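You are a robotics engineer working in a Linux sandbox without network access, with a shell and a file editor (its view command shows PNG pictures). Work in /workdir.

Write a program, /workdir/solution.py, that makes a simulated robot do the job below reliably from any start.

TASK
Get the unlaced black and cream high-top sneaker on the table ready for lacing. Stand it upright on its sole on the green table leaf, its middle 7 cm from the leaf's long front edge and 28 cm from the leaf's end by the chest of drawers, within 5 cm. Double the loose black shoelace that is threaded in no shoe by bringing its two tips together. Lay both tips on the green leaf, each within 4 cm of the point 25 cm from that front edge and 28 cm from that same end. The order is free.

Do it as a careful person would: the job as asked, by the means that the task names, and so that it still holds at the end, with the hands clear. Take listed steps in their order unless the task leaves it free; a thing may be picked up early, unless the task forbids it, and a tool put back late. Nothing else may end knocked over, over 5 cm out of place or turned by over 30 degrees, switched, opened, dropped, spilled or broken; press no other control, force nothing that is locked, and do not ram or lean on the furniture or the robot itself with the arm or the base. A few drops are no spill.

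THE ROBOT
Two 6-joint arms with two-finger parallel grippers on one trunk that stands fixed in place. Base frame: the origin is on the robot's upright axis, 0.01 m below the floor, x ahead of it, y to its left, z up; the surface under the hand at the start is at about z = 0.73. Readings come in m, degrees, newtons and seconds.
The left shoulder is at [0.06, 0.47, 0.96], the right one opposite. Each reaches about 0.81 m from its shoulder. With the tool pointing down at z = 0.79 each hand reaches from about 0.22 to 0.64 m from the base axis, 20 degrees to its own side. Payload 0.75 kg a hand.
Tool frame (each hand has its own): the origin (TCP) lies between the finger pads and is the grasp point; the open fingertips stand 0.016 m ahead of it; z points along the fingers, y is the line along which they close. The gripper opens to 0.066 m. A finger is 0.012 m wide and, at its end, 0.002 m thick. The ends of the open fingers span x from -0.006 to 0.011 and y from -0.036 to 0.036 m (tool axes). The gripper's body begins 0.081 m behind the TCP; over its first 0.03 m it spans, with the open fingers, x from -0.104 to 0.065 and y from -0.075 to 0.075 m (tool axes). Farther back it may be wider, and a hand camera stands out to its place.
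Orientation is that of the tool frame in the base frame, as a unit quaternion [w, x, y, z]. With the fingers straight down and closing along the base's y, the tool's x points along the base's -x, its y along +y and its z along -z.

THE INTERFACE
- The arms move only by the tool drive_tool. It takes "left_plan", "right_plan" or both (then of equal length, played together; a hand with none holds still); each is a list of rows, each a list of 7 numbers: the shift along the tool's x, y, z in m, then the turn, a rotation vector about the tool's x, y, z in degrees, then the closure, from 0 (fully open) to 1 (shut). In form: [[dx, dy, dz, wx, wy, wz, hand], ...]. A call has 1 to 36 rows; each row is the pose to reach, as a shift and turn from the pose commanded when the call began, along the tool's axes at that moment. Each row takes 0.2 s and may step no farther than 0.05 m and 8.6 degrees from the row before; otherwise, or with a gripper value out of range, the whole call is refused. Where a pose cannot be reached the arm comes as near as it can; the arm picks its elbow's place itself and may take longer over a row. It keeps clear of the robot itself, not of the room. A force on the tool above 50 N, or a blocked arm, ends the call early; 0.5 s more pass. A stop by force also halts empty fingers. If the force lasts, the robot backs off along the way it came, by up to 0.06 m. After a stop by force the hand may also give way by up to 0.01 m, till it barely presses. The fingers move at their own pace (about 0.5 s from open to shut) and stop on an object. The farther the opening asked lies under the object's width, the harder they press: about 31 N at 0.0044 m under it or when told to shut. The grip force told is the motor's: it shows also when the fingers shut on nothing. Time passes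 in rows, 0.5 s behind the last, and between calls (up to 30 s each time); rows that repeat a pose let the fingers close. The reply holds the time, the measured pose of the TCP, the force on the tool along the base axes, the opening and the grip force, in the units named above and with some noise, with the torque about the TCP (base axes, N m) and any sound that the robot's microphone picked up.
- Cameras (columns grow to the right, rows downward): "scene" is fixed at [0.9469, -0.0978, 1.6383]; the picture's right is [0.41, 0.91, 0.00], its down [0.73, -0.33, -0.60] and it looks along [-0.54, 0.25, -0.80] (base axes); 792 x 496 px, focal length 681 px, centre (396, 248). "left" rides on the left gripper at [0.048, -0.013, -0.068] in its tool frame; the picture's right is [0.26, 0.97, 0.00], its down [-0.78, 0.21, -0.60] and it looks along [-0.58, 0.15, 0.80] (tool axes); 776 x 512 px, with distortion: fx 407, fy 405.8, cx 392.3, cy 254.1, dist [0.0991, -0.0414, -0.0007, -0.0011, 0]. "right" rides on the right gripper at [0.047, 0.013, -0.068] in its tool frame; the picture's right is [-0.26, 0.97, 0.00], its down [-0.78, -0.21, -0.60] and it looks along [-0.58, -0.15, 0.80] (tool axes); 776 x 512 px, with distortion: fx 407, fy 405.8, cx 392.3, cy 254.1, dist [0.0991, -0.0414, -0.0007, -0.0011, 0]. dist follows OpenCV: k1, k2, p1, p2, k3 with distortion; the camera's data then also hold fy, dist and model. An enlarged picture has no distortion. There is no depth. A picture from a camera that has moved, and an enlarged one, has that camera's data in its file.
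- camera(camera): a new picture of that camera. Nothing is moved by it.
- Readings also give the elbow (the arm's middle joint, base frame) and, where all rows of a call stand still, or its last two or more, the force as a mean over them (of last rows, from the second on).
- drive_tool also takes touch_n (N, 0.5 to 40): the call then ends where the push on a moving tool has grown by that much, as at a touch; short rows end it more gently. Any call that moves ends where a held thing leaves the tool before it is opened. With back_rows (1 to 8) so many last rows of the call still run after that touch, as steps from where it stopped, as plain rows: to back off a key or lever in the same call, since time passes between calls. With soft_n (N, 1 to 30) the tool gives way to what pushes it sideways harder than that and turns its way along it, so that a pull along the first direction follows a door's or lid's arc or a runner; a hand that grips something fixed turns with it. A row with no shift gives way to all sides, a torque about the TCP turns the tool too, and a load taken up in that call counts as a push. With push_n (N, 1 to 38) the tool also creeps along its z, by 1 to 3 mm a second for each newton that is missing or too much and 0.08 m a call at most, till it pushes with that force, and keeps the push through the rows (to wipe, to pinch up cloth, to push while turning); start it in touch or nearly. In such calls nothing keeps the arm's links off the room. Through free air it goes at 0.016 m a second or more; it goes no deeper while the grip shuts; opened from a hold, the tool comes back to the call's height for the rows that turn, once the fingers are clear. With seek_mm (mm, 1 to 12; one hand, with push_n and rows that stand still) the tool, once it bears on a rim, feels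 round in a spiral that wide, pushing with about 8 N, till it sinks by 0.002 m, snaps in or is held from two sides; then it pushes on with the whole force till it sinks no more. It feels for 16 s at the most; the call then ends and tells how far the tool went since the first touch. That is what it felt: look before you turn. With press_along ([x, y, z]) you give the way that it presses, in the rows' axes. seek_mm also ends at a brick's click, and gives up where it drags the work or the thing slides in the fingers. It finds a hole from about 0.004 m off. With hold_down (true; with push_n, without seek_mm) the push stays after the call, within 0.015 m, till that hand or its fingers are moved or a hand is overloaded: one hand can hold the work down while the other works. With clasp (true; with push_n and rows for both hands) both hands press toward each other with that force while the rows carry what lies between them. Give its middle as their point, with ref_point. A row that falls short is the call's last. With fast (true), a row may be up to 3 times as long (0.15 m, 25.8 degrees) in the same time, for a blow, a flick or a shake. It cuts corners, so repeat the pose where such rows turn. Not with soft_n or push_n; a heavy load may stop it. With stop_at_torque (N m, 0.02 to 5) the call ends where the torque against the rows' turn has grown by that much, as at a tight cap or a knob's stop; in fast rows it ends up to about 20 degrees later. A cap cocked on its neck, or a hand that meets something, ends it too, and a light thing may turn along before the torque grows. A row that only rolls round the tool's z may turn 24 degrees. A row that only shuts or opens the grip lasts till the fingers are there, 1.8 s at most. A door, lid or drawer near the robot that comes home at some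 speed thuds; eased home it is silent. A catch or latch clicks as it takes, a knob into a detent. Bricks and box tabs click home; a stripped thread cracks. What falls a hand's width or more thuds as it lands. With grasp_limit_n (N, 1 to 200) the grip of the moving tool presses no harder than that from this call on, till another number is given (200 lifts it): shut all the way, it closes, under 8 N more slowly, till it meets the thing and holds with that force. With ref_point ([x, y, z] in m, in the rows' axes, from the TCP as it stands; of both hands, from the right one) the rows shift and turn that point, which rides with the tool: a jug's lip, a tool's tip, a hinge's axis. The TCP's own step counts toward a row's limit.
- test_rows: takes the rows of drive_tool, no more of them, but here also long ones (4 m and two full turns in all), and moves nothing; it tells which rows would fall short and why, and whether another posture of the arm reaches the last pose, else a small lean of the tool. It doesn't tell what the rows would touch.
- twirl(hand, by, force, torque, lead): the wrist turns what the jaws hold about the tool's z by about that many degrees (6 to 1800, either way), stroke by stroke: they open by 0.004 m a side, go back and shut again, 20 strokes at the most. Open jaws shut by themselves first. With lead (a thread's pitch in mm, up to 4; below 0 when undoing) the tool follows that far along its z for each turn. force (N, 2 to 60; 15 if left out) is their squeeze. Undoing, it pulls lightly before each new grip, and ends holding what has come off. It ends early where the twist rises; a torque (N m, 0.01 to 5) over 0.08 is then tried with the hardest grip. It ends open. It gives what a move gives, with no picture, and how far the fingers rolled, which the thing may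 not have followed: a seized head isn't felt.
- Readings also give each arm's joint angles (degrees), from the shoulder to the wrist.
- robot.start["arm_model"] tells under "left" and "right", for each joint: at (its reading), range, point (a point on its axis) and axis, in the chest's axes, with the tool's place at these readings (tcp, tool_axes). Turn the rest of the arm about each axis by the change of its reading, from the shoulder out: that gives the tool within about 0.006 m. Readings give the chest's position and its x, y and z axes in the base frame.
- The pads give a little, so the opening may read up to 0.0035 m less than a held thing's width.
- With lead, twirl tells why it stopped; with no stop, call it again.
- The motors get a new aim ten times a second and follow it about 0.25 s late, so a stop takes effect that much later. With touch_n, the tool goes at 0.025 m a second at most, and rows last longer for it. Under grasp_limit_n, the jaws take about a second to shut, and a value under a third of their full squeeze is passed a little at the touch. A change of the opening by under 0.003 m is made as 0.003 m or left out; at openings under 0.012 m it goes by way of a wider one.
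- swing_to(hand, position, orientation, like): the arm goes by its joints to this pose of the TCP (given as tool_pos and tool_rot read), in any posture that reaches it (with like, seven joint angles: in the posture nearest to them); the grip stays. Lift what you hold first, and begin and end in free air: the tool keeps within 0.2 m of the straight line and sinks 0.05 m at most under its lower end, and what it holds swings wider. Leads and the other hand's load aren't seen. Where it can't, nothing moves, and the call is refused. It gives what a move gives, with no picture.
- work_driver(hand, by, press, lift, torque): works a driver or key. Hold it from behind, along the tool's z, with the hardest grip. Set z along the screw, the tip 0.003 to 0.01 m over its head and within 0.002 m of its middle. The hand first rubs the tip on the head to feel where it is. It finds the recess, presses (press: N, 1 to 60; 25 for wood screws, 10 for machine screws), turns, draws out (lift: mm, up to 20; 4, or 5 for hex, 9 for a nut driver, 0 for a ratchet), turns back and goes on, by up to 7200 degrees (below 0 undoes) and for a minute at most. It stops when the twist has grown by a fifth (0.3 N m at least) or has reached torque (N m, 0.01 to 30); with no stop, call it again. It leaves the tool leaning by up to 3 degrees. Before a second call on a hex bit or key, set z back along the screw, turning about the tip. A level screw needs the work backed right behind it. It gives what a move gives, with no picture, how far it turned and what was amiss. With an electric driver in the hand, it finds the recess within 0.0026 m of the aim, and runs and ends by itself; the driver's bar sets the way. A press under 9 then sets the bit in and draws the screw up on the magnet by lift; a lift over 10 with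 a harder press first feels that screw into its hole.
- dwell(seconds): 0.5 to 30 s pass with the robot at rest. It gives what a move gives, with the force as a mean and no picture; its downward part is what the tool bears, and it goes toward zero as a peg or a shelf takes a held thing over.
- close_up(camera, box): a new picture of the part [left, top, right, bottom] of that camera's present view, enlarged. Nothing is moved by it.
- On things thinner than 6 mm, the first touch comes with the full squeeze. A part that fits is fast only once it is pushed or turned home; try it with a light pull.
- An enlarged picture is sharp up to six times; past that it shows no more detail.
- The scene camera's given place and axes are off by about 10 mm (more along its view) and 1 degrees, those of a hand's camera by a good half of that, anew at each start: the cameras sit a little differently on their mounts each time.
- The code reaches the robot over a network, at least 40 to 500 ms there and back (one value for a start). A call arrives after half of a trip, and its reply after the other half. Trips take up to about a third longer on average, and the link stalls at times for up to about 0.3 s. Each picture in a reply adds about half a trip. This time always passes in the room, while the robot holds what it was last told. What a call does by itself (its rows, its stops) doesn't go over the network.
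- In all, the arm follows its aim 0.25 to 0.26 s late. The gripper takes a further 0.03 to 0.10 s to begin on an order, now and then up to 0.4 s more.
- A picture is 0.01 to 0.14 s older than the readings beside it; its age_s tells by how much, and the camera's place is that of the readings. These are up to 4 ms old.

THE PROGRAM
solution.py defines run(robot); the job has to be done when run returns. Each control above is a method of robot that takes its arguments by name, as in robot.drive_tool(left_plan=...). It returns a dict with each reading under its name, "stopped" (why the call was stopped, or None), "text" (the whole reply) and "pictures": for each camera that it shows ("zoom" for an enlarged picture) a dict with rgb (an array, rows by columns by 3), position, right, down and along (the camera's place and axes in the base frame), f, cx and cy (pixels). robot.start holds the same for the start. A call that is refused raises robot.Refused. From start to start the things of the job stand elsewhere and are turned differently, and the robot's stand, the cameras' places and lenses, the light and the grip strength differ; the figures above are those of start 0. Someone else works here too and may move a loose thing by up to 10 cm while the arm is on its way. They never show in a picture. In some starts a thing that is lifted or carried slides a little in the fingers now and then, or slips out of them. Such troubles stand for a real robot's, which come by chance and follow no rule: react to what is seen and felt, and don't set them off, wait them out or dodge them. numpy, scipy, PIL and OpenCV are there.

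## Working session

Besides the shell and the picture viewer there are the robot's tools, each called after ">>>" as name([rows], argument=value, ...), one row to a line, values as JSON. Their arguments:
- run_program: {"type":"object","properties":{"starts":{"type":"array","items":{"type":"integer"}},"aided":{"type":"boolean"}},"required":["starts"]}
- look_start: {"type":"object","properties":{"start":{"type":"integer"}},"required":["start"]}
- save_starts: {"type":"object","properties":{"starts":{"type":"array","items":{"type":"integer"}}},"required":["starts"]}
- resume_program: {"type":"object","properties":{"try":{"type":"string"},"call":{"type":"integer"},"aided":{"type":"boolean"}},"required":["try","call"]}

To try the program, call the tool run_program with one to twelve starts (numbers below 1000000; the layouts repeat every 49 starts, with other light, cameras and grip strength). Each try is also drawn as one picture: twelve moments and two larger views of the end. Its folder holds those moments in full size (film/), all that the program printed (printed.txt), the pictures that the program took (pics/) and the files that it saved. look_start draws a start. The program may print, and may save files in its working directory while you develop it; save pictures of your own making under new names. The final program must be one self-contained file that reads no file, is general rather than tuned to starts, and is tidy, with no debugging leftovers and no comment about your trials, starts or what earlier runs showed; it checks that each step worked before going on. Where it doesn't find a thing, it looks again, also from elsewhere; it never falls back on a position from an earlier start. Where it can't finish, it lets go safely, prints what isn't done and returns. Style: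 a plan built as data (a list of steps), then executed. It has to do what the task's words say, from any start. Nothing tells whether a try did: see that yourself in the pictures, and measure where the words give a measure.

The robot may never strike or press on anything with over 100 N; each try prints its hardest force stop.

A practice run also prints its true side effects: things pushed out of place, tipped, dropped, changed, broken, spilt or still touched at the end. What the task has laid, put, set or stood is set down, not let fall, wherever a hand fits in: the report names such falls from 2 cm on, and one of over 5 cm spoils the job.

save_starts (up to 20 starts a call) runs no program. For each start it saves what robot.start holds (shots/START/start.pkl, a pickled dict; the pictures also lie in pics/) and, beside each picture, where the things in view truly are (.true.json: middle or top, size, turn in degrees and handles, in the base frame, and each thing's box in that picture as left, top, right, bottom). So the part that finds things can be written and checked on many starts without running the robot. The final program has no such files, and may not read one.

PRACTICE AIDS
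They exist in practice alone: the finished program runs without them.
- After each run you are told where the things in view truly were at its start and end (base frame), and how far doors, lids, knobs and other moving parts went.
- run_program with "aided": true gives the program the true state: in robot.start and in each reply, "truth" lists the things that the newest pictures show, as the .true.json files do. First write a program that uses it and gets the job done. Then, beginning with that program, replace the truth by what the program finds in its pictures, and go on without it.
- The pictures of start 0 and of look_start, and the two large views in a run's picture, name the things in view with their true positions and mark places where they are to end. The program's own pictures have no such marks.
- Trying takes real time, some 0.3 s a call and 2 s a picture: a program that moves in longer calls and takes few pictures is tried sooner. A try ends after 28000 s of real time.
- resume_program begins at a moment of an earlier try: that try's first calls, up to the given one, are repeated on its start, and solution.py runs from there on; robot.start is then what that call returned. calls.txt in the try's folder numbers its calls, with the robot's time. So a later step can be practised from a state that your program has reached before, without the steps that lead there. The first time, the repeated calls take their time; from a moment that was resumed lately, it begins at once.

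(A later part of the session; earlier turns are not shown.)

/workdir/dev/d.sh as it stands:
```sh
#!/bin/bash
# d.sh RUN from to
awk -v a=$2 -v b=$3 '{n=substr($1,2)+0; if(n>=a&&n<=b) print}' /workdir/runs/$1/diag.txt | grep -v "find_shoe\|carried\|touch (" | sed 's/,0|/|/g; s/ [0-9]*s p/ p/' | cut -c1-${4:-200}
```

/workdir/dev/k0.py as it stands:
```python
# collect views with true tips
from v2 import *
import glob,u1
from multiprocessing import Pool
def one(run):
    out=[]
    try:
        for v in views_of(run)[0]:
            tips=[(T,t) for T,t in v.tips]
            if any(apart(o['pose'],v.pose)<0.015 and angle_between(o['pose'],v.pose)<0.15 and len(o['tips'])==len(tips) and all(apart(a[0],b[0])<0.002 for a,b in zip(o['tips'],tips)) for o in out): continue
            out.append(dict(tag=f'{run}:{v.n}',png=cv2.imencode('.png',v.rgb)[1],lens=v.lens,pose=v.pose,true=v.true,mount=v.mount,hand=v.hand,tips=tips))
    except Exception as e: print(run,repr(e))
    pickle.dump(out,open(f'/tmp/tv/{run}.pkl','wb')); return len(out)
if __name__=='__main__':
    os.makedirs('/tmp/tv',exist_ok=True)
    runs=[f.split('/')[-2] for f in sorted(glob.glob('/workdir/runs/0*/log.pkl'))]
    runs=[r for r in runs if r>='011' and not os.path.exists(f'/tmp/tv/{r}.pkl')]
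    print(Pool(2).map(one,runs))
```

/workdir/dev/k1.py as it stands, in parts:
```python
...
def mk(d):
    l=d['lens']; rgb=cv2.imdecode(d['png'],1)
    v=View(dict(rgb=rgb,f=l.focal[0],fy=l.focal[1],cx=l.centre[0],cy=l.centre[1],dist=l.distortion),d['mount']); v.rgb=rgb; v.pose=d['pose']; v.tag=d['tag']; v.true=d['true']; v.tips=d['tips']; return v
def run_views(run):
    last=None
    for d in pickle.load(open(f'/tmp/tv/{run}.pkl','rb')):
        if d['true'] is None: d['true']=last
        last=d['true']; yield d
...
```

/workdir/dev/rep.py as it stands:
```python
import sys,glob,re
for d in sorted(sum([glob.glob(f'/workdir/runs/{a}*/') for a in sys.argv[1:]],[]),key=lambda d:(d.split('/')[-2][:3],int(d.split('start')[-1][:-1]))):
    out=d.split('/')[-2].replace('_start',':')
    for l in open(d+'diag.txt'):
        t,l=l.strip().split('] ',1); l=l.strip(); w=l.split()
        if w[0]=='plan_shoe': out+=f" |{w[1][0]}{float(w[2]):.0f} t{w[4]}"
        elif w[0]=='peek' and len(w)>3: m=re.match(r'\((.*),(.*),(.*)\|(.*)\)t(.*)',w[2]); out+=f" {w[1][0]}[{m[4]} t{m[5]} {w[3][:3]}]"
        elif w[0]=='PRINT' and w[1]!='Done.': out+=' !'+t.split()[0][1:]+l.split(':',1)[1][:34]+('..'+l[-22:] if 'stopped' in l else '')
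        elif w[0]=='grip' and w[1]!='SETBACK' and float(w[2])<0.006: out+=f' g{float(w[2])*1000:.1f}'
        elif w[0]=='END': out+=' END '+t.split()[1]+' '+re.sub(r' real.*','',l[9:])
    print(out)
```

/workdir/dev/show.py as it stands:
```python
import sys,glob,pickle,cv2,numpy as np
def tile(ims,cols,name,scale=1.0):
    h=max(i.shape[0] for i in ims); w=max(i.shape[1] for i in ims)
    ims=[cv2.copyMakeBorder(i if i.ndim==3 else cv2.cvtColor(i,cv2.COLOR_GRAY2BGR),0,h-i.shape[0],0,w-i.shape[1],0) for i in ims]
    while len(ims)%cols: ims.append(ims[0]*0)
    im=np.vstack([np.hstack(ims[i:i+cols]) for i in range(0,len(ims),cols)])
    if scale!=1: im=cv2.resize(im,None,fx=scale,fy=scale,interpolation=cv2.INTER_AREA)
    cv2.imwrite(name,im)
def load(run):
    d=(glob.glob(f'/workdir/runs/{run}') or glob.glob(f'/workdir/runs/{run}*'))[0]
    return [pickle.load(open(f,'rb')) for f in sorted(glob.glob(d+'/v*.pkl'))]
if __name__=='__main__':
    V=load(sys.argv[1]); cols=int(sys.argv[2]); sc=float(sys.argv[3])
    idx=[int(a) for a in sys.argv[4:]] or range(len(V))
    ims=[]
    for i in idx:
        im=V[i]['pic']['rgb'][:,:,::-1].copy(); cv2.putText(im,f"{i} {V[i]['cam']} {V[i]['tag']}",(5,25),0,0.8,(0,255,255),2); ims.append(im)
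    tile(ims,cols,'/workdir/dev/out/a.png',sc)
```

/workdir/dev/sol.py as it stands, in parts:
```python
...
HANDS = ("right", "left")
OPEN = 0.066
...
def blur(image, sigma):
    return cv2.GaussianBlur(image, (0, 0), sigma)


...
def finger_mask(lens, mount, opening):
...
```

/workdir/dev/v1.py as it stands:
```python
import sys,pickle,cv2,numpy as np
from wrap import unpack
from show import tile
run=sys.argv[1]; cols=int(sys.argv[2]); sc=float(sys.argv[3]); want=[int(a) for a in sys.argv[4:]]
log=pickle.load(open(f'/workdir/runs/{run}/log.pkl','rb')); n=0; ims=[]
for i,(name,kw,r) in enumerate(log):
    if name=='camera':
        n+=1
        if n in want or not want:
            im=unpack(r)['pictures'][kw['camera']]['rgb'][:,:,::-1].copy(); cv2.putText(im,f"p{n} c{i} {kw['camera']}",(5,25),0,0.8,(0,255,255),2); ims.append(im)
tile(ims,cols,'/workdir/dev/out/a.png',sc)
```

>>> run_program(starts=[2,3,4,7,9,17,21,32,33,36,45,47], aided=true)

```text
start 2: the program ran to its end; ended at 229 s after 132 calls; force stops 0; side effects: none; picture: runs/025_start2/film.png
truly, at the start (base frame, m): high-top sneaker middle [0.458, -0.106, 0.787], turned -179.0 degrees; table front leaf top [0.331, 0.332, 0.712], turned -92.0 degrees; lace tip middle [0.35, 0.246, 0.713], turned 179.0 degrees; lace tip middle [0.344, -0.248, 0.713], turned -171.0 degrees; left-foot high-top tongue middle [0.454, -0.106, 0.8], turned to -0.6 degrees (shut -14.0, open 5.0); shoelace middle [0.618, 0.056, 0.713]; tin lid middle [0.737, -0.201, 0.726], turned -112.0 degrees; shoe wax tin middle [0.737, -0.201, 0.72], turned -112.0 degrees; tin lid middle [0.718, -0.063, 0.717], turned -92.0 degrees
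truly, at the end (base frame, m): high-top sneaker middle [0.259, 0.013, 0.787], turned 81.0 degrees; table front leaf top [0.331, 0.332, 0.712], turned -92.0 degrees; lace tip middle [0.417, 0.019, 0.713], turned -121.0 degrees; lace tip middle [0.437, 0.012, 0.713], turned 103.0 degrees
truly, parts that move: left-foot high-top tongue turns from -14 (shut) to 5 (open) degrees: -0.6 at the start, -1.4 to -0.6 on the way, -1.4 at the end; small spray bottle trigger turns from 0 (shut) to 20 (open) degrees: -0 at the start, -0 to -0 on the way, -0 at the end
Done.

start 3: the program ran to its end; ended at 266 s after 136 calls; force stops 0; side effects: none; picture: runs/025_start3/film.png
truly, at the start (base frame, m): high-top sneaker middle [0.477, -0.152, 0.797], turned 86.0 degrees; table front leaf top [0.315, 0.334, 0.722], turned -92.0 degrees; lace tip middle [0.373, 0.271, 0.723], turned 142.0 degrees; lace tip middle [0.327, -0.242, 0.723], turned 144.0 degrees; left-foot high-top tongue middle [0.477, -0.149, 0.81], turned to -0.6 degrees (shut -14.0, open 5.0); shoelace middle [0.392, -0.002, 0.715]; brass wire brush middle [0.599, 0.327, 0.726], turned 6.0 degrees; brass wire brush middle [0.596, 0.345, 0.735], turned 9.0 degrees; steel wire brush middle [0.599, 0.362, 0.726], turned 8.0 degrees; scrubbing brush middle [0.597, 0.388, 0.739], turned 7.0 degrees; tin lid middle [0.725, -0.195, 0.736], turned -112.0 degrees; shoe wax tin middle [0.725, -0.195, 0.73], turned -112.0 degrees; tin lid middle [0.705, -0.058, 0.727], turned -92.0 degrees; shoe wax tin middle [0.711, 0.025, 0.73], turned -82.0 degrees; toothbrush middle [0.576, 0.435, 0.76], turned 8.0 degrees
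truly, at the end (base frame, m): high-top sneaker middle [0.226, 0.027, 0.797], turned 83.0 degrees; table front leaf top [0.315, 0.334, 0.722], turned -92.0 degrees; lace tip middle [0.398, 0.024, 0.724], turned -110.0 degrees; lace tip middle [0.391, 0.007, 0.723], turned 22.0 degrees
truly, parts that move: left-foot high-top tongue turns from -14 (shut) to 5 (open) degrees: -0.6 at the start, -1.7 to -0.6 on the way, -1.7 at the end
Done.

start 4: the program ran to its end; ended at 240 s after 134 calls; force stops 0; side effects: none; picture: runs/025_start4/film.png
truly, at the start (base frame, m): high-top sneaker middle [0.55, -0.131, 0.789], turned 93.0 degrees; table front leaf top [0.371, 0.324, 0.714], turned -94.0 degrees; lace tip middle [0.38, 0.231, 0.715], turned -68.0 degrees; lace tip middle [0.37, -0.251, 0.715], turned -48.0 degrees; shoelace middle [0.386, 0.04, 0.715]; left-foot high-top tongue middle [0.55, -0.127, 0.802], turned to -0.6 degrees (shut -14.0, open 5.0)
truly, at the end (base frame, m): high-top sneaker middle [0.281, 0.003, 0.789], turned 64.0 degrees; table front leaf top [0.371, 0.324, 0.714], turned -94.0 degrees; lace tip middle [0.44, 0.004, 0.716], turned -69.0 degrees; lace tip middle [0.448, -0.01, 0.716], turned 43.0 degrees
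truly, parts that move: left-foot high-top tongue turns from -14 (shut) to 5 (open) degrees: -0.6 at the start, -1.6 to -0.6 on the way, -1.6 at the end
Done.

start 7: the program ran to its end; ended at 291 s after 167 calls; force stops 0; side effects: none; picture: runs/025_start7/film.png
truly, at the start (base frame, m): high-top sneaker middle [0.599, -0.115, 0.79], turned -117.0 degrees; table front leaf top [0.418, 0.347, 0.715], turned -95.0 degrees; lace tip middle [0.454, 0.263, 0.716], turned 89.0 degrees; lace tip middle [0.416, -0.203, 0.716], turned -172.0 degrees; left-foot high-top tongue middle [0.597, -0.118, 0.803], turned to -0.6 degrees (shut -14.0, open 5.0); shoelace middle [0.668, 0.09, 0.716]
truly, at the end (base frame, m): high-top sneaker middle [0.316, 0.042, 0.79], turned -96.0 degrees; table front leaf top [0.418, 0.347, 0.715], turned -95.0 degrees; lace tip middle [0.49, 0.031, 0.716], turned -171.0 degrees; lace tip middle [0.506, 0.015, 0.716], turned 40.0 degrees
truly, parts that move: left-foot high-top tongue turns from -14 (shut) to 5 (open) degrees: -0.6 at the start, -2 to -0.6 on the way, -2 at the end
Done.

start 9: the program ran to its end; ended at 449 s after 301 calls; force stops 0; side effects: none; picture: runs/025_start9/film.png
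truly, at the start (base frame, m): high-top sneaker middle [0.552, -0.092, 0.8], turned -59.0 degrees; table front leaf top [0.356, 0.382, 0.724], turned -92.0 degrees; lace tip middle [0.467, 0.295, 0.726], turned -62.0 degrees; shoe dryer door middle [0.653, -0.626, 0.892], turned to 0.0 degrees (shut 0.0, open 110.0); dryer start button middle [0.655, -0.798, 0.897], slid to -0.0 (shut 0.0, open 0.004); shoelace middle [0.624, 0.146, 0.726]; left-foot high-top tongue middle [0.554, -0.095, 0.813], turned to -0.6 degrees (shut -14.0, open 5.0); brass wire brush middle [0.64, 0.374, 0.729], turned 6.0 degrees; brass wire brush middle [0.637, 0.393, 0.738], turned 9.0 degrees; steel wire brush middle [0.64, 0.409, 0.729], turned 8.0 degrees; scrubbing brush middle [0.638, 0.435, 0.742], turned 7.0 degrees; toothbrush middle [0.617, 0.483, 0.763], turned 8.0 degrees
truly, at the end (base frame, m): high-top sneaker middle [0.266, 0.063, 0.8], turned -92.0 degrees; table front leaf top [0.356, 0.382, 0.724], turned -92.0 degrees; lace tip middle [0.423, 0.036, 0.726], turned 172.0 degrees
truly, parts that move: shoe dryer door turns from 0 (shut) to 110 (open) degrees: 0 at the start, 0 to 0 on the way, 0 at the end; dryer start button slides from 0 (shut) to 4 (open) mm: -0 at the start, -0 to -0 on the way, -0 at the end; left-foot high-top tongue turns from -14 (shut) to 5 (open) degrees: -0.6 at the start, -1.6 to -0.6 on the way, -1.6 at the end
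Not done: lay one lace tip at its place; lay the other tip b

start 17: the program ran to its end; ended at 370 s after 180 calls; force stops 0; side effects: none; picture: runs/025_start17/film.png
truly, at the start (base frame, m): high-top sneaker middle [0.603, 0.145, 0.8], turned 128.0 degrees; table front leaf top [0.192, 0.198, 0.725], turned -48.0 degrees; lace tip middle [0.54, -0.077, 0.726], turned -52.0 degrees; bottle cap middle [0.495, 0.729, 0.856], turned -58.0 degrees; spray button middle [0.54, 0.669, 0.884], slid to -0.0 (shut 0.0, open 0.006); shoe cleaner bottle middle [0.495, 0.729, 0.791], turned -58.0 degrees; plastic tub middle [0.426, 0.626, 0.747], turned -46.0 degrees; lace tip middle [0.447, 0.781, 0.726], turned -113.0 degrees; freshener spray bottle middle [0.54, 0.669, 0.798], turned -63.0 degrees; sneaker middle [0.093, 0.83, 0.774], turned -100.0 degrees; plastic tub middle [0.305, 0.496, 0.747], turned -45.0 degrees; microfibre cloth middle [0.098, 0.747, 0.726], its own corners [[-0.125, 0.766, 0.723], [0.097, 0.518, 0.727], [0.326, 0.729, 0.727], [0.095, 0.979, 0.726]], 97% lying open; carton lid middle [0.641, 0.596, 0.936], turned to -0.0 degrees (shut 0.0, open 150.0); tied lace loop middle [0.281, 1.031, 0.802]; toothbrush middle [0.311, 0.451, 0.763], turned 52.0 degrees; plastic tub middle [0.511, 0.54, 0.747], turned -43.0 degrees
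truly, at the end (base frame, m): high-top sneaker middle [0.349, -0.085, 0.8], turned 132.0 degrees; table front leaf top [0.192, 0.198, 0.725], turned -48.0 degrees; lace tip middle [0.473, 0.039, 0.726], turned 42.0 degrees; lace tip middle [0.485, 0.024, 0.726], turned -132.0 degrees; toothbrush middle [0.311, 0.451, 0.763], turned 52.0 degrees; scrubbing brush middle [0.359, 0.431, 0.742], turned 51.0 degrees; brass wire brush middle [0.388, 0.4, 0.738], turned 52.0 degrees; steel wire brush middle [0.379, 0.413, 0.729], turned 51.0 degrees; brass wire brush middle [0.403, 0.389, 0.729], turned 50.0 degrees; plastic tub middle [0.305, 0.496, 0.747], turned -45.0 degrees; left-foot high-top tongue middle [0.347, -0.083, 0.813], turned to -1.1 degrees (shut -14.0, open 5.0); carton lid middle [0.641, 0.596, 0.936], turned to -0.0 degrees (shut 0.0, open 150.0)
truly, parts that move: spray button slides from 0 (shut) to 6 (open) mm: -0 at the start, -0 to -0 on the way, -0 at the end; carton lid turns from 0 (shut) to 150 (open) degrees: -0 at the start, -0 to -0 on the way, -0 at the end; left-foot high-top tongue turns from -14 (shut) to 5 (open) degrees: -0.6 at the start, -1.5 to -0.3 on the way, -1.1 at the end; small spray bottle trigger turns from 0 (shut) to 20 (open) degrees: -0 at the start, -0 to -0 on the way, -0 at the end
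Done.

start 21: the program ran to its end; ended at 265 s after 136 calls; force stops 0; side effects: none; picture: runs/025_start21/film.png
truly, at the start (base frame, m): high-top sneaker middle [0.5, 0.032, 0.8], turned -85.0 degrees; table front leaf top [0.309, 0.345, 0.724], turned -91.0 degrees; lace tip middle [0.429, 0.187, 0.726], turned -155.0 degrees; lace tip middle [0.431, -0.241, 0.726], turned -151.0 degrees; left-foot high-top tongue middle [0.5, 0.028, 0.813], turned to -0.6 degrees (shut -14.0, open 5.0); brass wire brush middle [0.59, 0.358, 0.738], turned 9.0 degrees; brass wire brush middle [0.593, 0.34, 0.729], turned 7.0 degrees; scrubbing brush middle [0.59, 0.401, 0.742], turned 8.0 degrees; steel wire brush middle [0.592, 0.374, 0.729], turned 8.0 degrees; toothbrush middle [0.569, 0.448, 0.763], turned 8.0 degrees; shoelace middle [0.642, 0.086, 0.726]; plastic tub middle [0.595, 0.485, 0.747], turned -88.0 degrees; shoe wax tin middle [0.706, 0.038, 0.733], turned -81.0 degrees
truly, at the end (base frame, m): high-top sneaker middle [0.235, 0.035, 0.8], turned -90.0 degrees; table front leaf top [0.309, 0.345, 0.724], turned -91.0 degrees; lace tip middle [0.403, 0.034, 0.726], turned -118.0 degrees; lace tip middle [0.39, 0.019, 0.726], turned 127.0 degrees
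truly, parts that move: left-foot high-top tongue turns from -14 (shut) to 5 (open) degrees: -0.6 at the start, -1.3 to -0.6 on the way, -1.3 at the end
Done.

start 32: the program ran to its end; ended at 323 s after 120 calls; force stops 0; side effects: none; picture: runs/025_start32/film.png
truly, at the start (base frame, m): high-top sneaker middle [0.536, 0.059, 0.791], turned -116.0 degrees; table front leaf top [0.342, 0.394, 0.715], turned -88.0 degrees; lace tip middle [0.499, 0.319, 0.716], turned 87.0 degrees; lace tip middle [0.484, -0.181, 0.716], turned 69.0 degrees; left-foot high-top tongue middle [0.534, 0.056, 0.804], turned to -0.6 degrees (shut -14.0, open 5.0); brass wire brush middle [0.622, 0.422, 0.728], turned 12.0 degrees; brass wire brush middle [0.626, 0.404, 0.719], turned 10.0 degrees; scrubbing brush middle [0.62, 0.464, 0.732], turned 11.0 degrees; steel wire brush middle [0.624, 0.438, 0.719], turned 11.0 degrees; toothbrush middle [0.596, 0.51, 0.754], turned 11.0 degrees; plastic tub middle [0.62, 0.549, 0.737], turned -85.0 degrees; shoelace middle [0.653, 0.126, 0.716]
truly, at the end (base frame, m): high-top sneaker middle [0.536, 0.059, 0.791], turned -116.0 degrees; table front leaf top [0.342, 0.394, 0.715], turned -88.0 degrees; lace tip middle [0.484, -0.181, 0.716], turned 69.0 degrees
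truly, parts that move: left-foot high-top tongue turns from -14 (shut) to 5 (open) degrees: -0.6 at the start, -0.6 to -0.6 on the way, -0.6 at the end
stand the sneaker at its place: the sneaker is not where it 
stand the sneaker at its place: the sneaker is not where it 
stand the sneaker at its place: the sneaker is not where it 
stand the sneaker at its place: the sneaker is not where it 
stand the sneaker at its place: the sneaker is not where it 
stand the sneaker at its place: the sneaker is not where it 
stand the sneaker at its place: the sneaker is not where it 
stand the sneaker at its place: the sneaker is not where it 
Not done: stand the sneaker at its place; lay one lace tip a

start 33: the program ran to its end; ended at 836 s after 363 calls; force stops 0; side effects: none; picture: runs/025_start33/film.png
truly, at the start (base frame, m): high-top sneaker middle [0.566, -0.038, 0.799], turned -29.0 degrees; table front leaf top [0.364, 0.323, 0.723], turned -87.0 degrees; lace tip middle [0.461, 0.253, 0.725], turned 59.0 degrees; lace tip middle [0.423, -0.239, 0.725], turned -73.0 degrees; shoelace middle [0.429, 0.042, 0.725]; left-foot high-top tongue middle [0.569, -0.04, 0.812], turned to -0.6 degrees (shut -14.0, open 5.0); brass wire brush middle [0.643, 0.356, 0.737], turned 13.0 degrees; brass wire brush middle [0.648, 0.338, 0.728], turned 11.0 degrees; scrubbing brush middle [0.641, 0.399, 0.741], turned 12.0 degrees; steel wire brush middle [0.645, 0.373, 0.728], turned 12.0 degrees; toothbrush middle [0.616, 0.444, 0.762], turned 12.0 degrees
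truly, at the end (base frame, m): high-top sneaker middle [0.303, 0.007, 0.801], turned -78.0 degrees; table front leaf top [0.364, 0.323, 0.723], turned -87.0 degrees; lace tip middle [0.487, 0.022, 0.725], turned 126.0 degrees; lace tip middle [0.458, 0.007, 0.725], turned 100.0 degrees
truly, parts that move: left-foot high-top tongue turns from -14 (shut) to 5 (open) degrees: -0.6 at the start, -2.4 to -0.6 on the way, -2.4 at the end
lay the other tip beside it: the aglet is not between the fi
lay the other tip beside it: no further lace tip is to be se
lay the other tip beside it: no further lace tip is to be se
lay the other tip beside it: no further lace tip is to be se
lay the other tip beside it: no further lace tip is to be se
lay the other tip beside it: no further lace tip is to be se
Not done: lay the other tip beside it; take the hands clear

start 36: the program ran to its end; ended at 313 s after 170 calls; force stops 0; side effects: none; picture: runs/025_start36/film.png
truly, at the start (base frame, m): high-top sneaker middle [0.539, -0.033, 0.791], turned -152.0 degrees; table front leaf top [0.381, 0.331, 0.715], turned -93.0 degrees; lace tip middle [0.452, 0.218, 0.716], turned -49.0 degrees; lace tip middle [0.382, -0.261, 0.716], turned -124.0 degrees; left-foot high-top tongue middle [0.535, -0.035, 0.804], turned to -0.6 degrees (shut -14.0, open 5.0); shoelace middle [0.663, 0.047, 0.716]; brass wire brush middle [0.665, 0.317, 0.719], turned 5.0 degrees; brass wire brush middle [0.663, 0.336, 0.728], turned 8.0 degrees; steel wire brush middle [0.666, 0.352, 0.719], turned 7.0 degrees; scrubbing brush middle [0.664, 0.378, 0.732], turned 6.0 degrees; toothbrush middle [0.644, 0.426, 0.754], turned 7.0 degrees
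truly, at the end (base frame, m): high-top sneaker middle [0.284, 0.021, 0.791], turned -100.0 degrees; lace tip middle [0.466, 0.017, 0.716], turned -39.0 degrees; lace tip middle [0.466, 0.003, 0.716], turned 166.0 degrees
truly, parts that move: left-foot high-top tongue turns from -14 (shut) to 5 (open) degrees: -0.6 at the start, -1.4 to 0.6 on the way, -1 at the end
Done.

start 45: the program ran to its end; ended at 1267 s after 496 calls; force stops 1, the hardest at 50 N; side effects: none; picture: runs/025_start45/film.png
truly, at the start (base frame, m): high-top sneaker middle [0.506, -0.013, 0.791], turned 85.0 degrees; table front leaf top [0.274, 0.376, 0.715], turned -86.0 degrees; shoe dryer door middle [0.667, -0.599, 0.883], turned to 0.0 degrees (shut 0.0, open 110.0); brass wire brush middle [0.553, 0.413, 0.729], turned 14.0 degrees; brass wire brush middle [0.558, 0.396, 0.72], turned 12.0 degrees; scrubbing brush middle [0.55, 0.456, 0.733], turned 13.0 degrees; steel wire brush middle [0.554, 0.43, 0.72], turned 13.0 degrees; toothbrush middle [0.524, 0.501, 0.754], turned 13.0 degrees; shoelace middle [0.398, 0.103, 0.715]; plastic tub middle [0.547, 0.541, 0.738], turned -83.0 degrees; left-foot high-top tongue middle [0.507, -0.01, 0.804], turned to -0.6 degrees (shut -14.0, open 5.0); plastic tub middle [0.737, 0.448, 0.738], turned -81.0 degrees; shoe wax tin middle [0.698, 0.105, 0.724], turned -76.0 degrees; carton lid middle [0.873, 0.412, 0.919], turned to -0.0 degrees (shut 0.0, open 150.0); plastic tub middle [0.723, 0.568, 0.738], turned -84.0 degrees; shoe dryer middle [0.865, -0.615, 0.879], turned -86.0 degrees
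truly, at the end (base frame, m): high-top sneaker middle [0.239, 0.051, 0.791], turned 92.0 degrees; table front leaf top [0.274, 0.376, 0.715], turned -86.0 degrees; lace tip middle [0.395, 0.076, 0.717], turned -82.0 degrees; lace tip middle [0.38, 0.03, 0.719], turned 91.0 degrees
truly, parts that move: shoe dryer door turns from 0 (shut) to 110 (open) degrees: 0 at the start, 0 to 0 on the way, 0 at the end; left-foot high-top tongue turns from -14 (shut) to 5 (open) degrees: -0.6 at the start, -2.7 to -0.6 on the way, -2.7 at the end; carton lid turns from 0 (shut) to 150 (open) degrees: -0 at the start, -0 to -0 on the way, -0 at the end; spray button slides from 0 (shut) to 6 (open) mm: -0 at the start, -0 to -0 on the way, -0 at the end
lay one lace tip at its place: the left hand was stopped: st
lay the other tip beside it: no further lace tip is to be se
lay the other tip beside it: no further lace tip is to be se
lay the other tip beside it: no further lace tip is to be se
lay the other tip beside it: no further lace tip is to be se
lay the other tip beside it: no further lace tip is to be se
lay the other tip beside it: no further lace tip is to be se
lay the other tip beside it: no further lace tip is to be se
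Not done: lay the other tip beside it; take the hands clear

start 47: the program ran to its end; ended at 313 s after 157 calls; force stops 2, the hardest at 50 N; side effects: none; picture: runs/025_start47/film.png
truly, at the start (base frame, m): high-top sneaker middle [0.564, -0.079, 0.791], turned 92.0 degrees; table front leaf top [0.343, 0.248, 0.716], turned -97.0 degrees; lace tip middle [0.433, 0.116, 0.717], turned 6.0 degrees; lace tip middle [0.36, -0.253, 0.717], turned 34.0 degrees; left-foot high-top tongue middle [0.564, -0.075, 0.804], turned to -0.6 degrees (shut -14.0, open 5.0); tin lid middle [0.705, -0.315, 0.73], turned -117.0 degrees; shoe wax tin middle [0.705, -0.315, 0.724], turned -117.0 degrees; tin lid middle [0.697, -0.177, 0.721], turned -97.0 degrees; shoelace middle [0.613, -0.036, 0.717]; shoe wax tin middle [0.711, -0.095, 0.724], turned -87.0 degrees; brass wire brush middle [0.625, 0.216, 0.72], turned 1.0 degrees; brass wire brush middle [0.624, 0.235, 0.729], turned 4.0 degrees; steel wire brush middle [0.628, 0.251, 0.72], turned 3.0 degrees; scrubbing brush middle [0.628, 0.277, 0.733], turned 2.0 degrees; toothbrush middle [0.611, 0.326, 0.754], turned 3.0 degrees; brush pot middle [0.829, -0.244, 0.767], turned -97.0 degrees
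truly, at the end (base frame, m): high-top sneaker middle [0.256, -0.049, 0.791], turned 75.0 degrees; table front leaf top [0.343, 0.248, 0.716], turned -97.0 degrees; lace tip middle [0.403, -0.069, 0.717], turned -14.0 degrees; lace tip middle [0.425, -0.07, 0.719], turned -55.0 degrees
truly, parts that move: left-foot high-top tongue turns from -14 (shut) to 5 (open) degrees: -0.6 at the start, -1.7 to -0.6 on the way, -1.7 at the end
lay the other tip beside it: the right hand was stopped: sto
lay the other tip beside it: the right hand was stopped: sto
Done.
```

```bash
cd /workdir/dev; python3 rep.py 025
```

```text
025:2 |r6 t24 p[-177 t0 o16] c[83 t6 o15] g1.6 g1.6 END 228s (89,276,75|83)t0 tips (247,288,1|-119) (267,281,1|105)
025:3 |r1 t5 p[81 t0 o29] c[83 t1 o28] g1.4 g1.8 END 266s (72,288,75|85)t0 tips (244,291,2|-108) (237,273,1|24)
025:4 |r2 t13 p[96 t0 o25] c[78 t9 o20] g1.7 g1.7 END 240s (83,271,75|68)t0 tips (241,283,2|-65) (250,270,2|47)
025:7 |r18 t48 p[-102 t1 o17] f[-101 t0 o17] f[-82 t2 o16] |l0 t5 p[-86 t0 o29] c[-91 t0 o29] g2.0 g2.0 END 291s (75,285,75|-91)t0 tips (249,289,1|-166) (267,274,1|45)
025:9 |r9 t18 p[-58 t0 o15] f[-56 t2 o14] f[-41 t4 o14] |l0 t5 p[-41 t1 o27] c[-89 t3 o25] g1.7 g1.7 g1.7 g1.7 g1.7 g1.7 g1.7 !295 lay one lace tip at its place; la END 448s (71,276,76|-90)t0 tips (229,254,2|174)
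025:17 |l14 t42 p[77 t1 o16] f[77 t1 o16] f[53 t2 o16] |r0 t5 p[56 t1 o22] c[89 t2 o22] g1.8 g1.6 END 370s (77,282,75|90)t0 tips (252,291,1|-0) (251,272,1|-174)
025:21 |l3 t13 p[-85 t3 o32] c[-86 t3 o26] g1.7 g1.8 END 264s (81,286,76|-89)t0 tips (249,288,2|-117) (237,273,2|128)
025:32 |l8 t13 !17 the sneaker is not where it was |l8 t13 !31 the sneaker is not where it was |l8 t13 !45 the sneaker is not where it was |l8 t13 !61 the sneaker is not where it was |l8 t13 !75 the sneaker is not where it was |l8 t13 !89 the sneaker is not where it was |l8 t13 !103 the sneaker is not where it was |l8 t13 !117 the sneaker is not where it was !119 stand the sneaker at its place; l END 322s (332,256,76|-118)t0 tips (304,517,1|85) (272,18,1|67)
025:33 |l8 t24 p[-34 t0 o13] f[-34 t0 o13] f[-46 t1 o13] |r2 t19 p[-38 t0 o13] c[-82 t10 o12] g1.9 g0.0 !131 the aglet is not between the fing g1.6 !209 no further lace tip is to be seen !242 no further lace tip is to be seen !282 no further lace tip is to be seen !315 no further lace tip is to be seen !355 no further lace tip is to be seen !357 lay the other tip beside it; take END 835s (73,285,78|-81)t1 tips (257,290,2|123) (227,277,2|97)
025:36 |r18 t48 p[-158 t1 o18] f[-158 t0 o18] f[-141 t0 o18] |l0 t5 p[-148 t0 o25] c[-96 t1 o25] g1.7 g2.0 END 313s (69,283,76|-97)t0 tips (251,288,1|-36) (252,274,1|169)
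025:45 |r6 t5 p[79 t2 o28] f[79 t1 o28] f[96 t2 o28] |l3 t13 p[95 t1 o11] c[87 t1 o10] g2.0 !130 the left hand was stopped: stoppe.. the force on the tool g2.0 !213 no further lace tip is to be seen !255 no further lace tip is to be seen !296 no further lace tip is to be seen !337 no further lace tip is to be seen !393 no further lace tip is to be seen !446 no further lace tip is to be seen !488 no further lace tip is to be seen !490 lay the other tip beside it; take END 1267s (92,276,76|88)t0 tips (250,290,2|-86) (232,245,4|87)
025:47 |r6 t18 p[98 t0 o36] c[87 t6 o25] g1.6 !99 the right hand was stopped: stopp.. the force on the tool !111 the right hand was stopped: stopp.. the force on the tool g1.9 END 312s (100,292,75|82)t0 tips (248,290,1|-7) (270,292,3|-48)
```

```bash
cd /workdir/dev; ./d.sh 025_start9 85 150 170; grep find_shoe ../runs/025_start32/diag.txt | head -4; python3 v1.py 025_start9 3 0.6 14 16 17 18 19 20; cp out/a.png out/b.png; python3 v2.py 2 0.7 025_start32:5,10
```

```text
[86 p17]   tips (176,84|-61)0.85/27 true (264,514,2|-60)t2 (180,80,2|-61)t3
[86 p17] plan_tip right 0.6 (174,89,16|-61) 0 -> (250,262,15|138) 24
[95 p17] grip right 0.0017 (176,91,17|-61) [ -8. -12.  15.]
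[114 p18]   tips (227,259|172)0.80/50 true (264,514,2|-60)t2 (227,260,2|171)t3
[114 p18] sorted goal (250,271|138) laid leads (227,259|172) (265,513|-63) (304,268|-170)
[114 p18] plan_tip left 0.0 (232,259,16|172) 0 -> (254,268,16|144) 0
[119 p19]   tips (227,261|170)0.76/50 true (227,260,2|171)t3
[119 p19] plan_tip left 0.0 (232,260,16|170) 0 -> (253,269,17|144) 6
[128 p19] grip left 0.0017 (233,259,18|170) [ 5. -6. 13.]
[147 p20]   tips (227,250|177)0.72/34 true (226,247,2|180)t3
[147 p20] sorted goal (250,271|144) laid leads (227,250|177) (265,513|-63) (304,268|-170)
[147 p20] plan_tip left 0.0 (232,249,16|177) 0 -> (253,270,17|144) 6
[149 p21]   tips (227,249|-179)0.74/37 true (226,247,2|180)t3
[149 p21] plan_tip left 0.1 (232,249,16|-179) 0 -> (253,269,17|147) 6
[14 30s p4]   find_shoe (336,259,0|-118) fit 0.75 seen 0.2441 true (332,256,76|-118)t0
[17 43s p5]   find_shoe (381,269,0|-115) fit 0.77 seen 0.2171 true (332,256,76|-118)t0
[27 65s p9]   find_shoe (336,258,0|-118) fit 0.74 seen 0.2452 true (332,256,76|-118)t0
[31 81s p10]   find_shoe (357,272,0|-124) fit 0.85 seen 0.1992 true (332,256,76|-118)t0
```

View /workdir/dev/out/b.png

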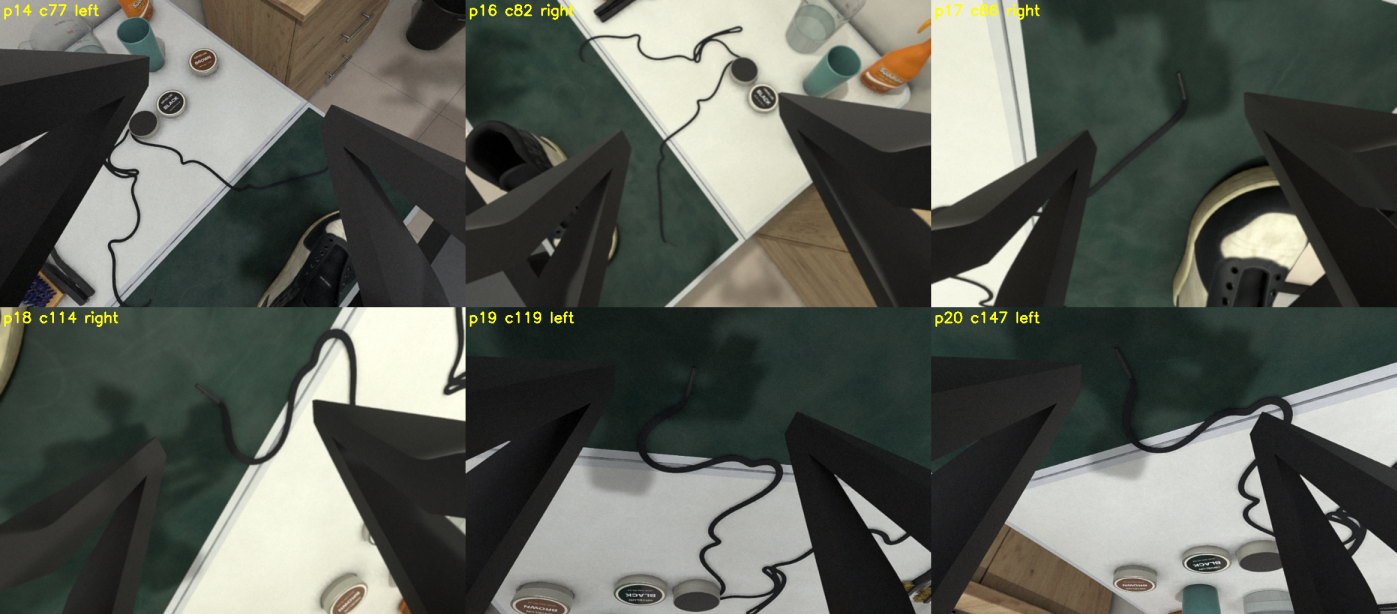

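View /workdir/dev/out/a.png

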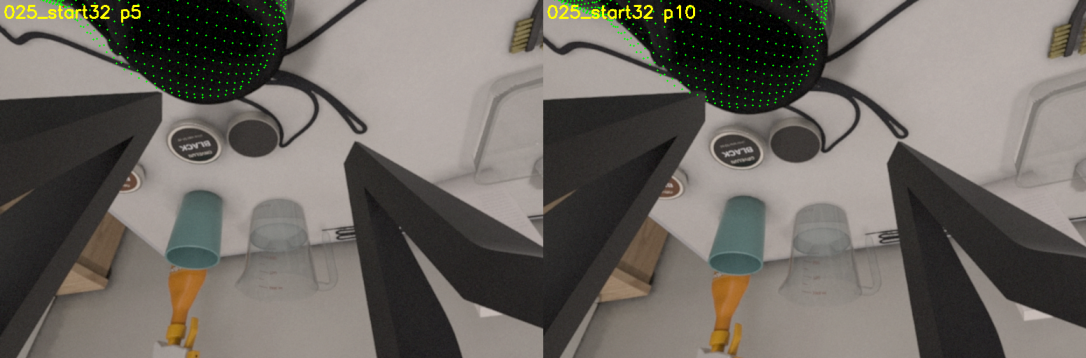

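```bash
cd /workdir/dev; OMP_NUM_THREADS=1 python3 k0.py; cat > k4.py <<'E'
from k1 import *
for run in sys.argv[1:]:
  for h in HANDS:
    out=f'{run} {h}'
    for d in list(run_views(run))[:22]:
        if d['hand']!=h: continue
        v=mk(d); light=blur(v.rgb.astype(np.float32),0.7).mean(2); level=np.median(light/v.light); f=finger_mask(v.lens,d['mount'],OPEN)>0
        rgb=blur(v.rgb.astype(np.float32),0.7); t=np.log(rgb[...,1]+4)-np.log(rgb[...,0]+4); t-=np.median(t[f]); n=((blur(t,2)>0.12)&v.free&(light<140)).sum()
        out+=f" | {v.tag.split(':')[1]}: {level:.0f} n{n//1000} w{np.percentile(light[v.free],85):.0f} f{np.median(light[f]):.0f}"
    print(out)
E
python3 k4.py 025_start32 025_start9 025_start7 2>/dev/null
```

```text
[26, 15, 14, 16, 6, 30, 16, 15, 41, 14, 16, 24]
025_start32 right | 1: 57 n83 w178 f32 | 2: 57 n100 w208 f34
025_start32 left | 3: 37 n117 w145 f27 | 4: 38 n62 w147 f32 | 5: 62 n8 w142 f19 | 21: 64 n11 w147 f20
025_start9 right | 1: 83 n83 w232 f50 | 2: 59 n101 w218 f36 | 5: 68 n94 w205 f46 | 6: 57 n113 w148 f36 | 7: 64 n63 w218 f39 | 8: 61 n90 w228 f38 | 17: 61 n177 w228 f34 | 18: 59 n148 w240 f39
025_start9 left | 3: 54 n119 w208 f37 | 4: 49 n71 w194 f43 | 9: 53 n108 w212 f37 | 10: 50 n58 w199 f42 | 11: 53 n100 w200 f31 | 12: 48 n115 w189 f27 | 19: 41 n141 w178 f24 | 20: 42 n114 w211 f31 | 21: 52 n137 w215 f31 | 22: 40 n113 w202 f30 | 23: 49 n138 w203 f29 | 24: 37 n110 w196 f28 | 25: 51 n138 w212 f31 | 28: 38 n112 w198 f29
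025_start7 right | 1: 61 n85 w167 f35 | 2: 59 n115 w215 f35 | 5: 64 n108 w221 f40 | 6: 52 n87 w189 f31 | 17: 50 n101 w198 f24 | 18: 58 n180 w157 f34 | 23: 62 n65 w209 f37 | 24: 50 n106 w199 f30
025_start7 left | 3: 63 n110 w220 f50 | 4: 59 n82 w213 f50 | 11: 62 n89 w228 f37 | 12: 51 n97 w192 f28 | 19: 47 n200 w203 f29 | 20: 34 n133 w209 f30 | 21: 55 n97 w208 f43 | 22: 63 n64 w227 f53
```

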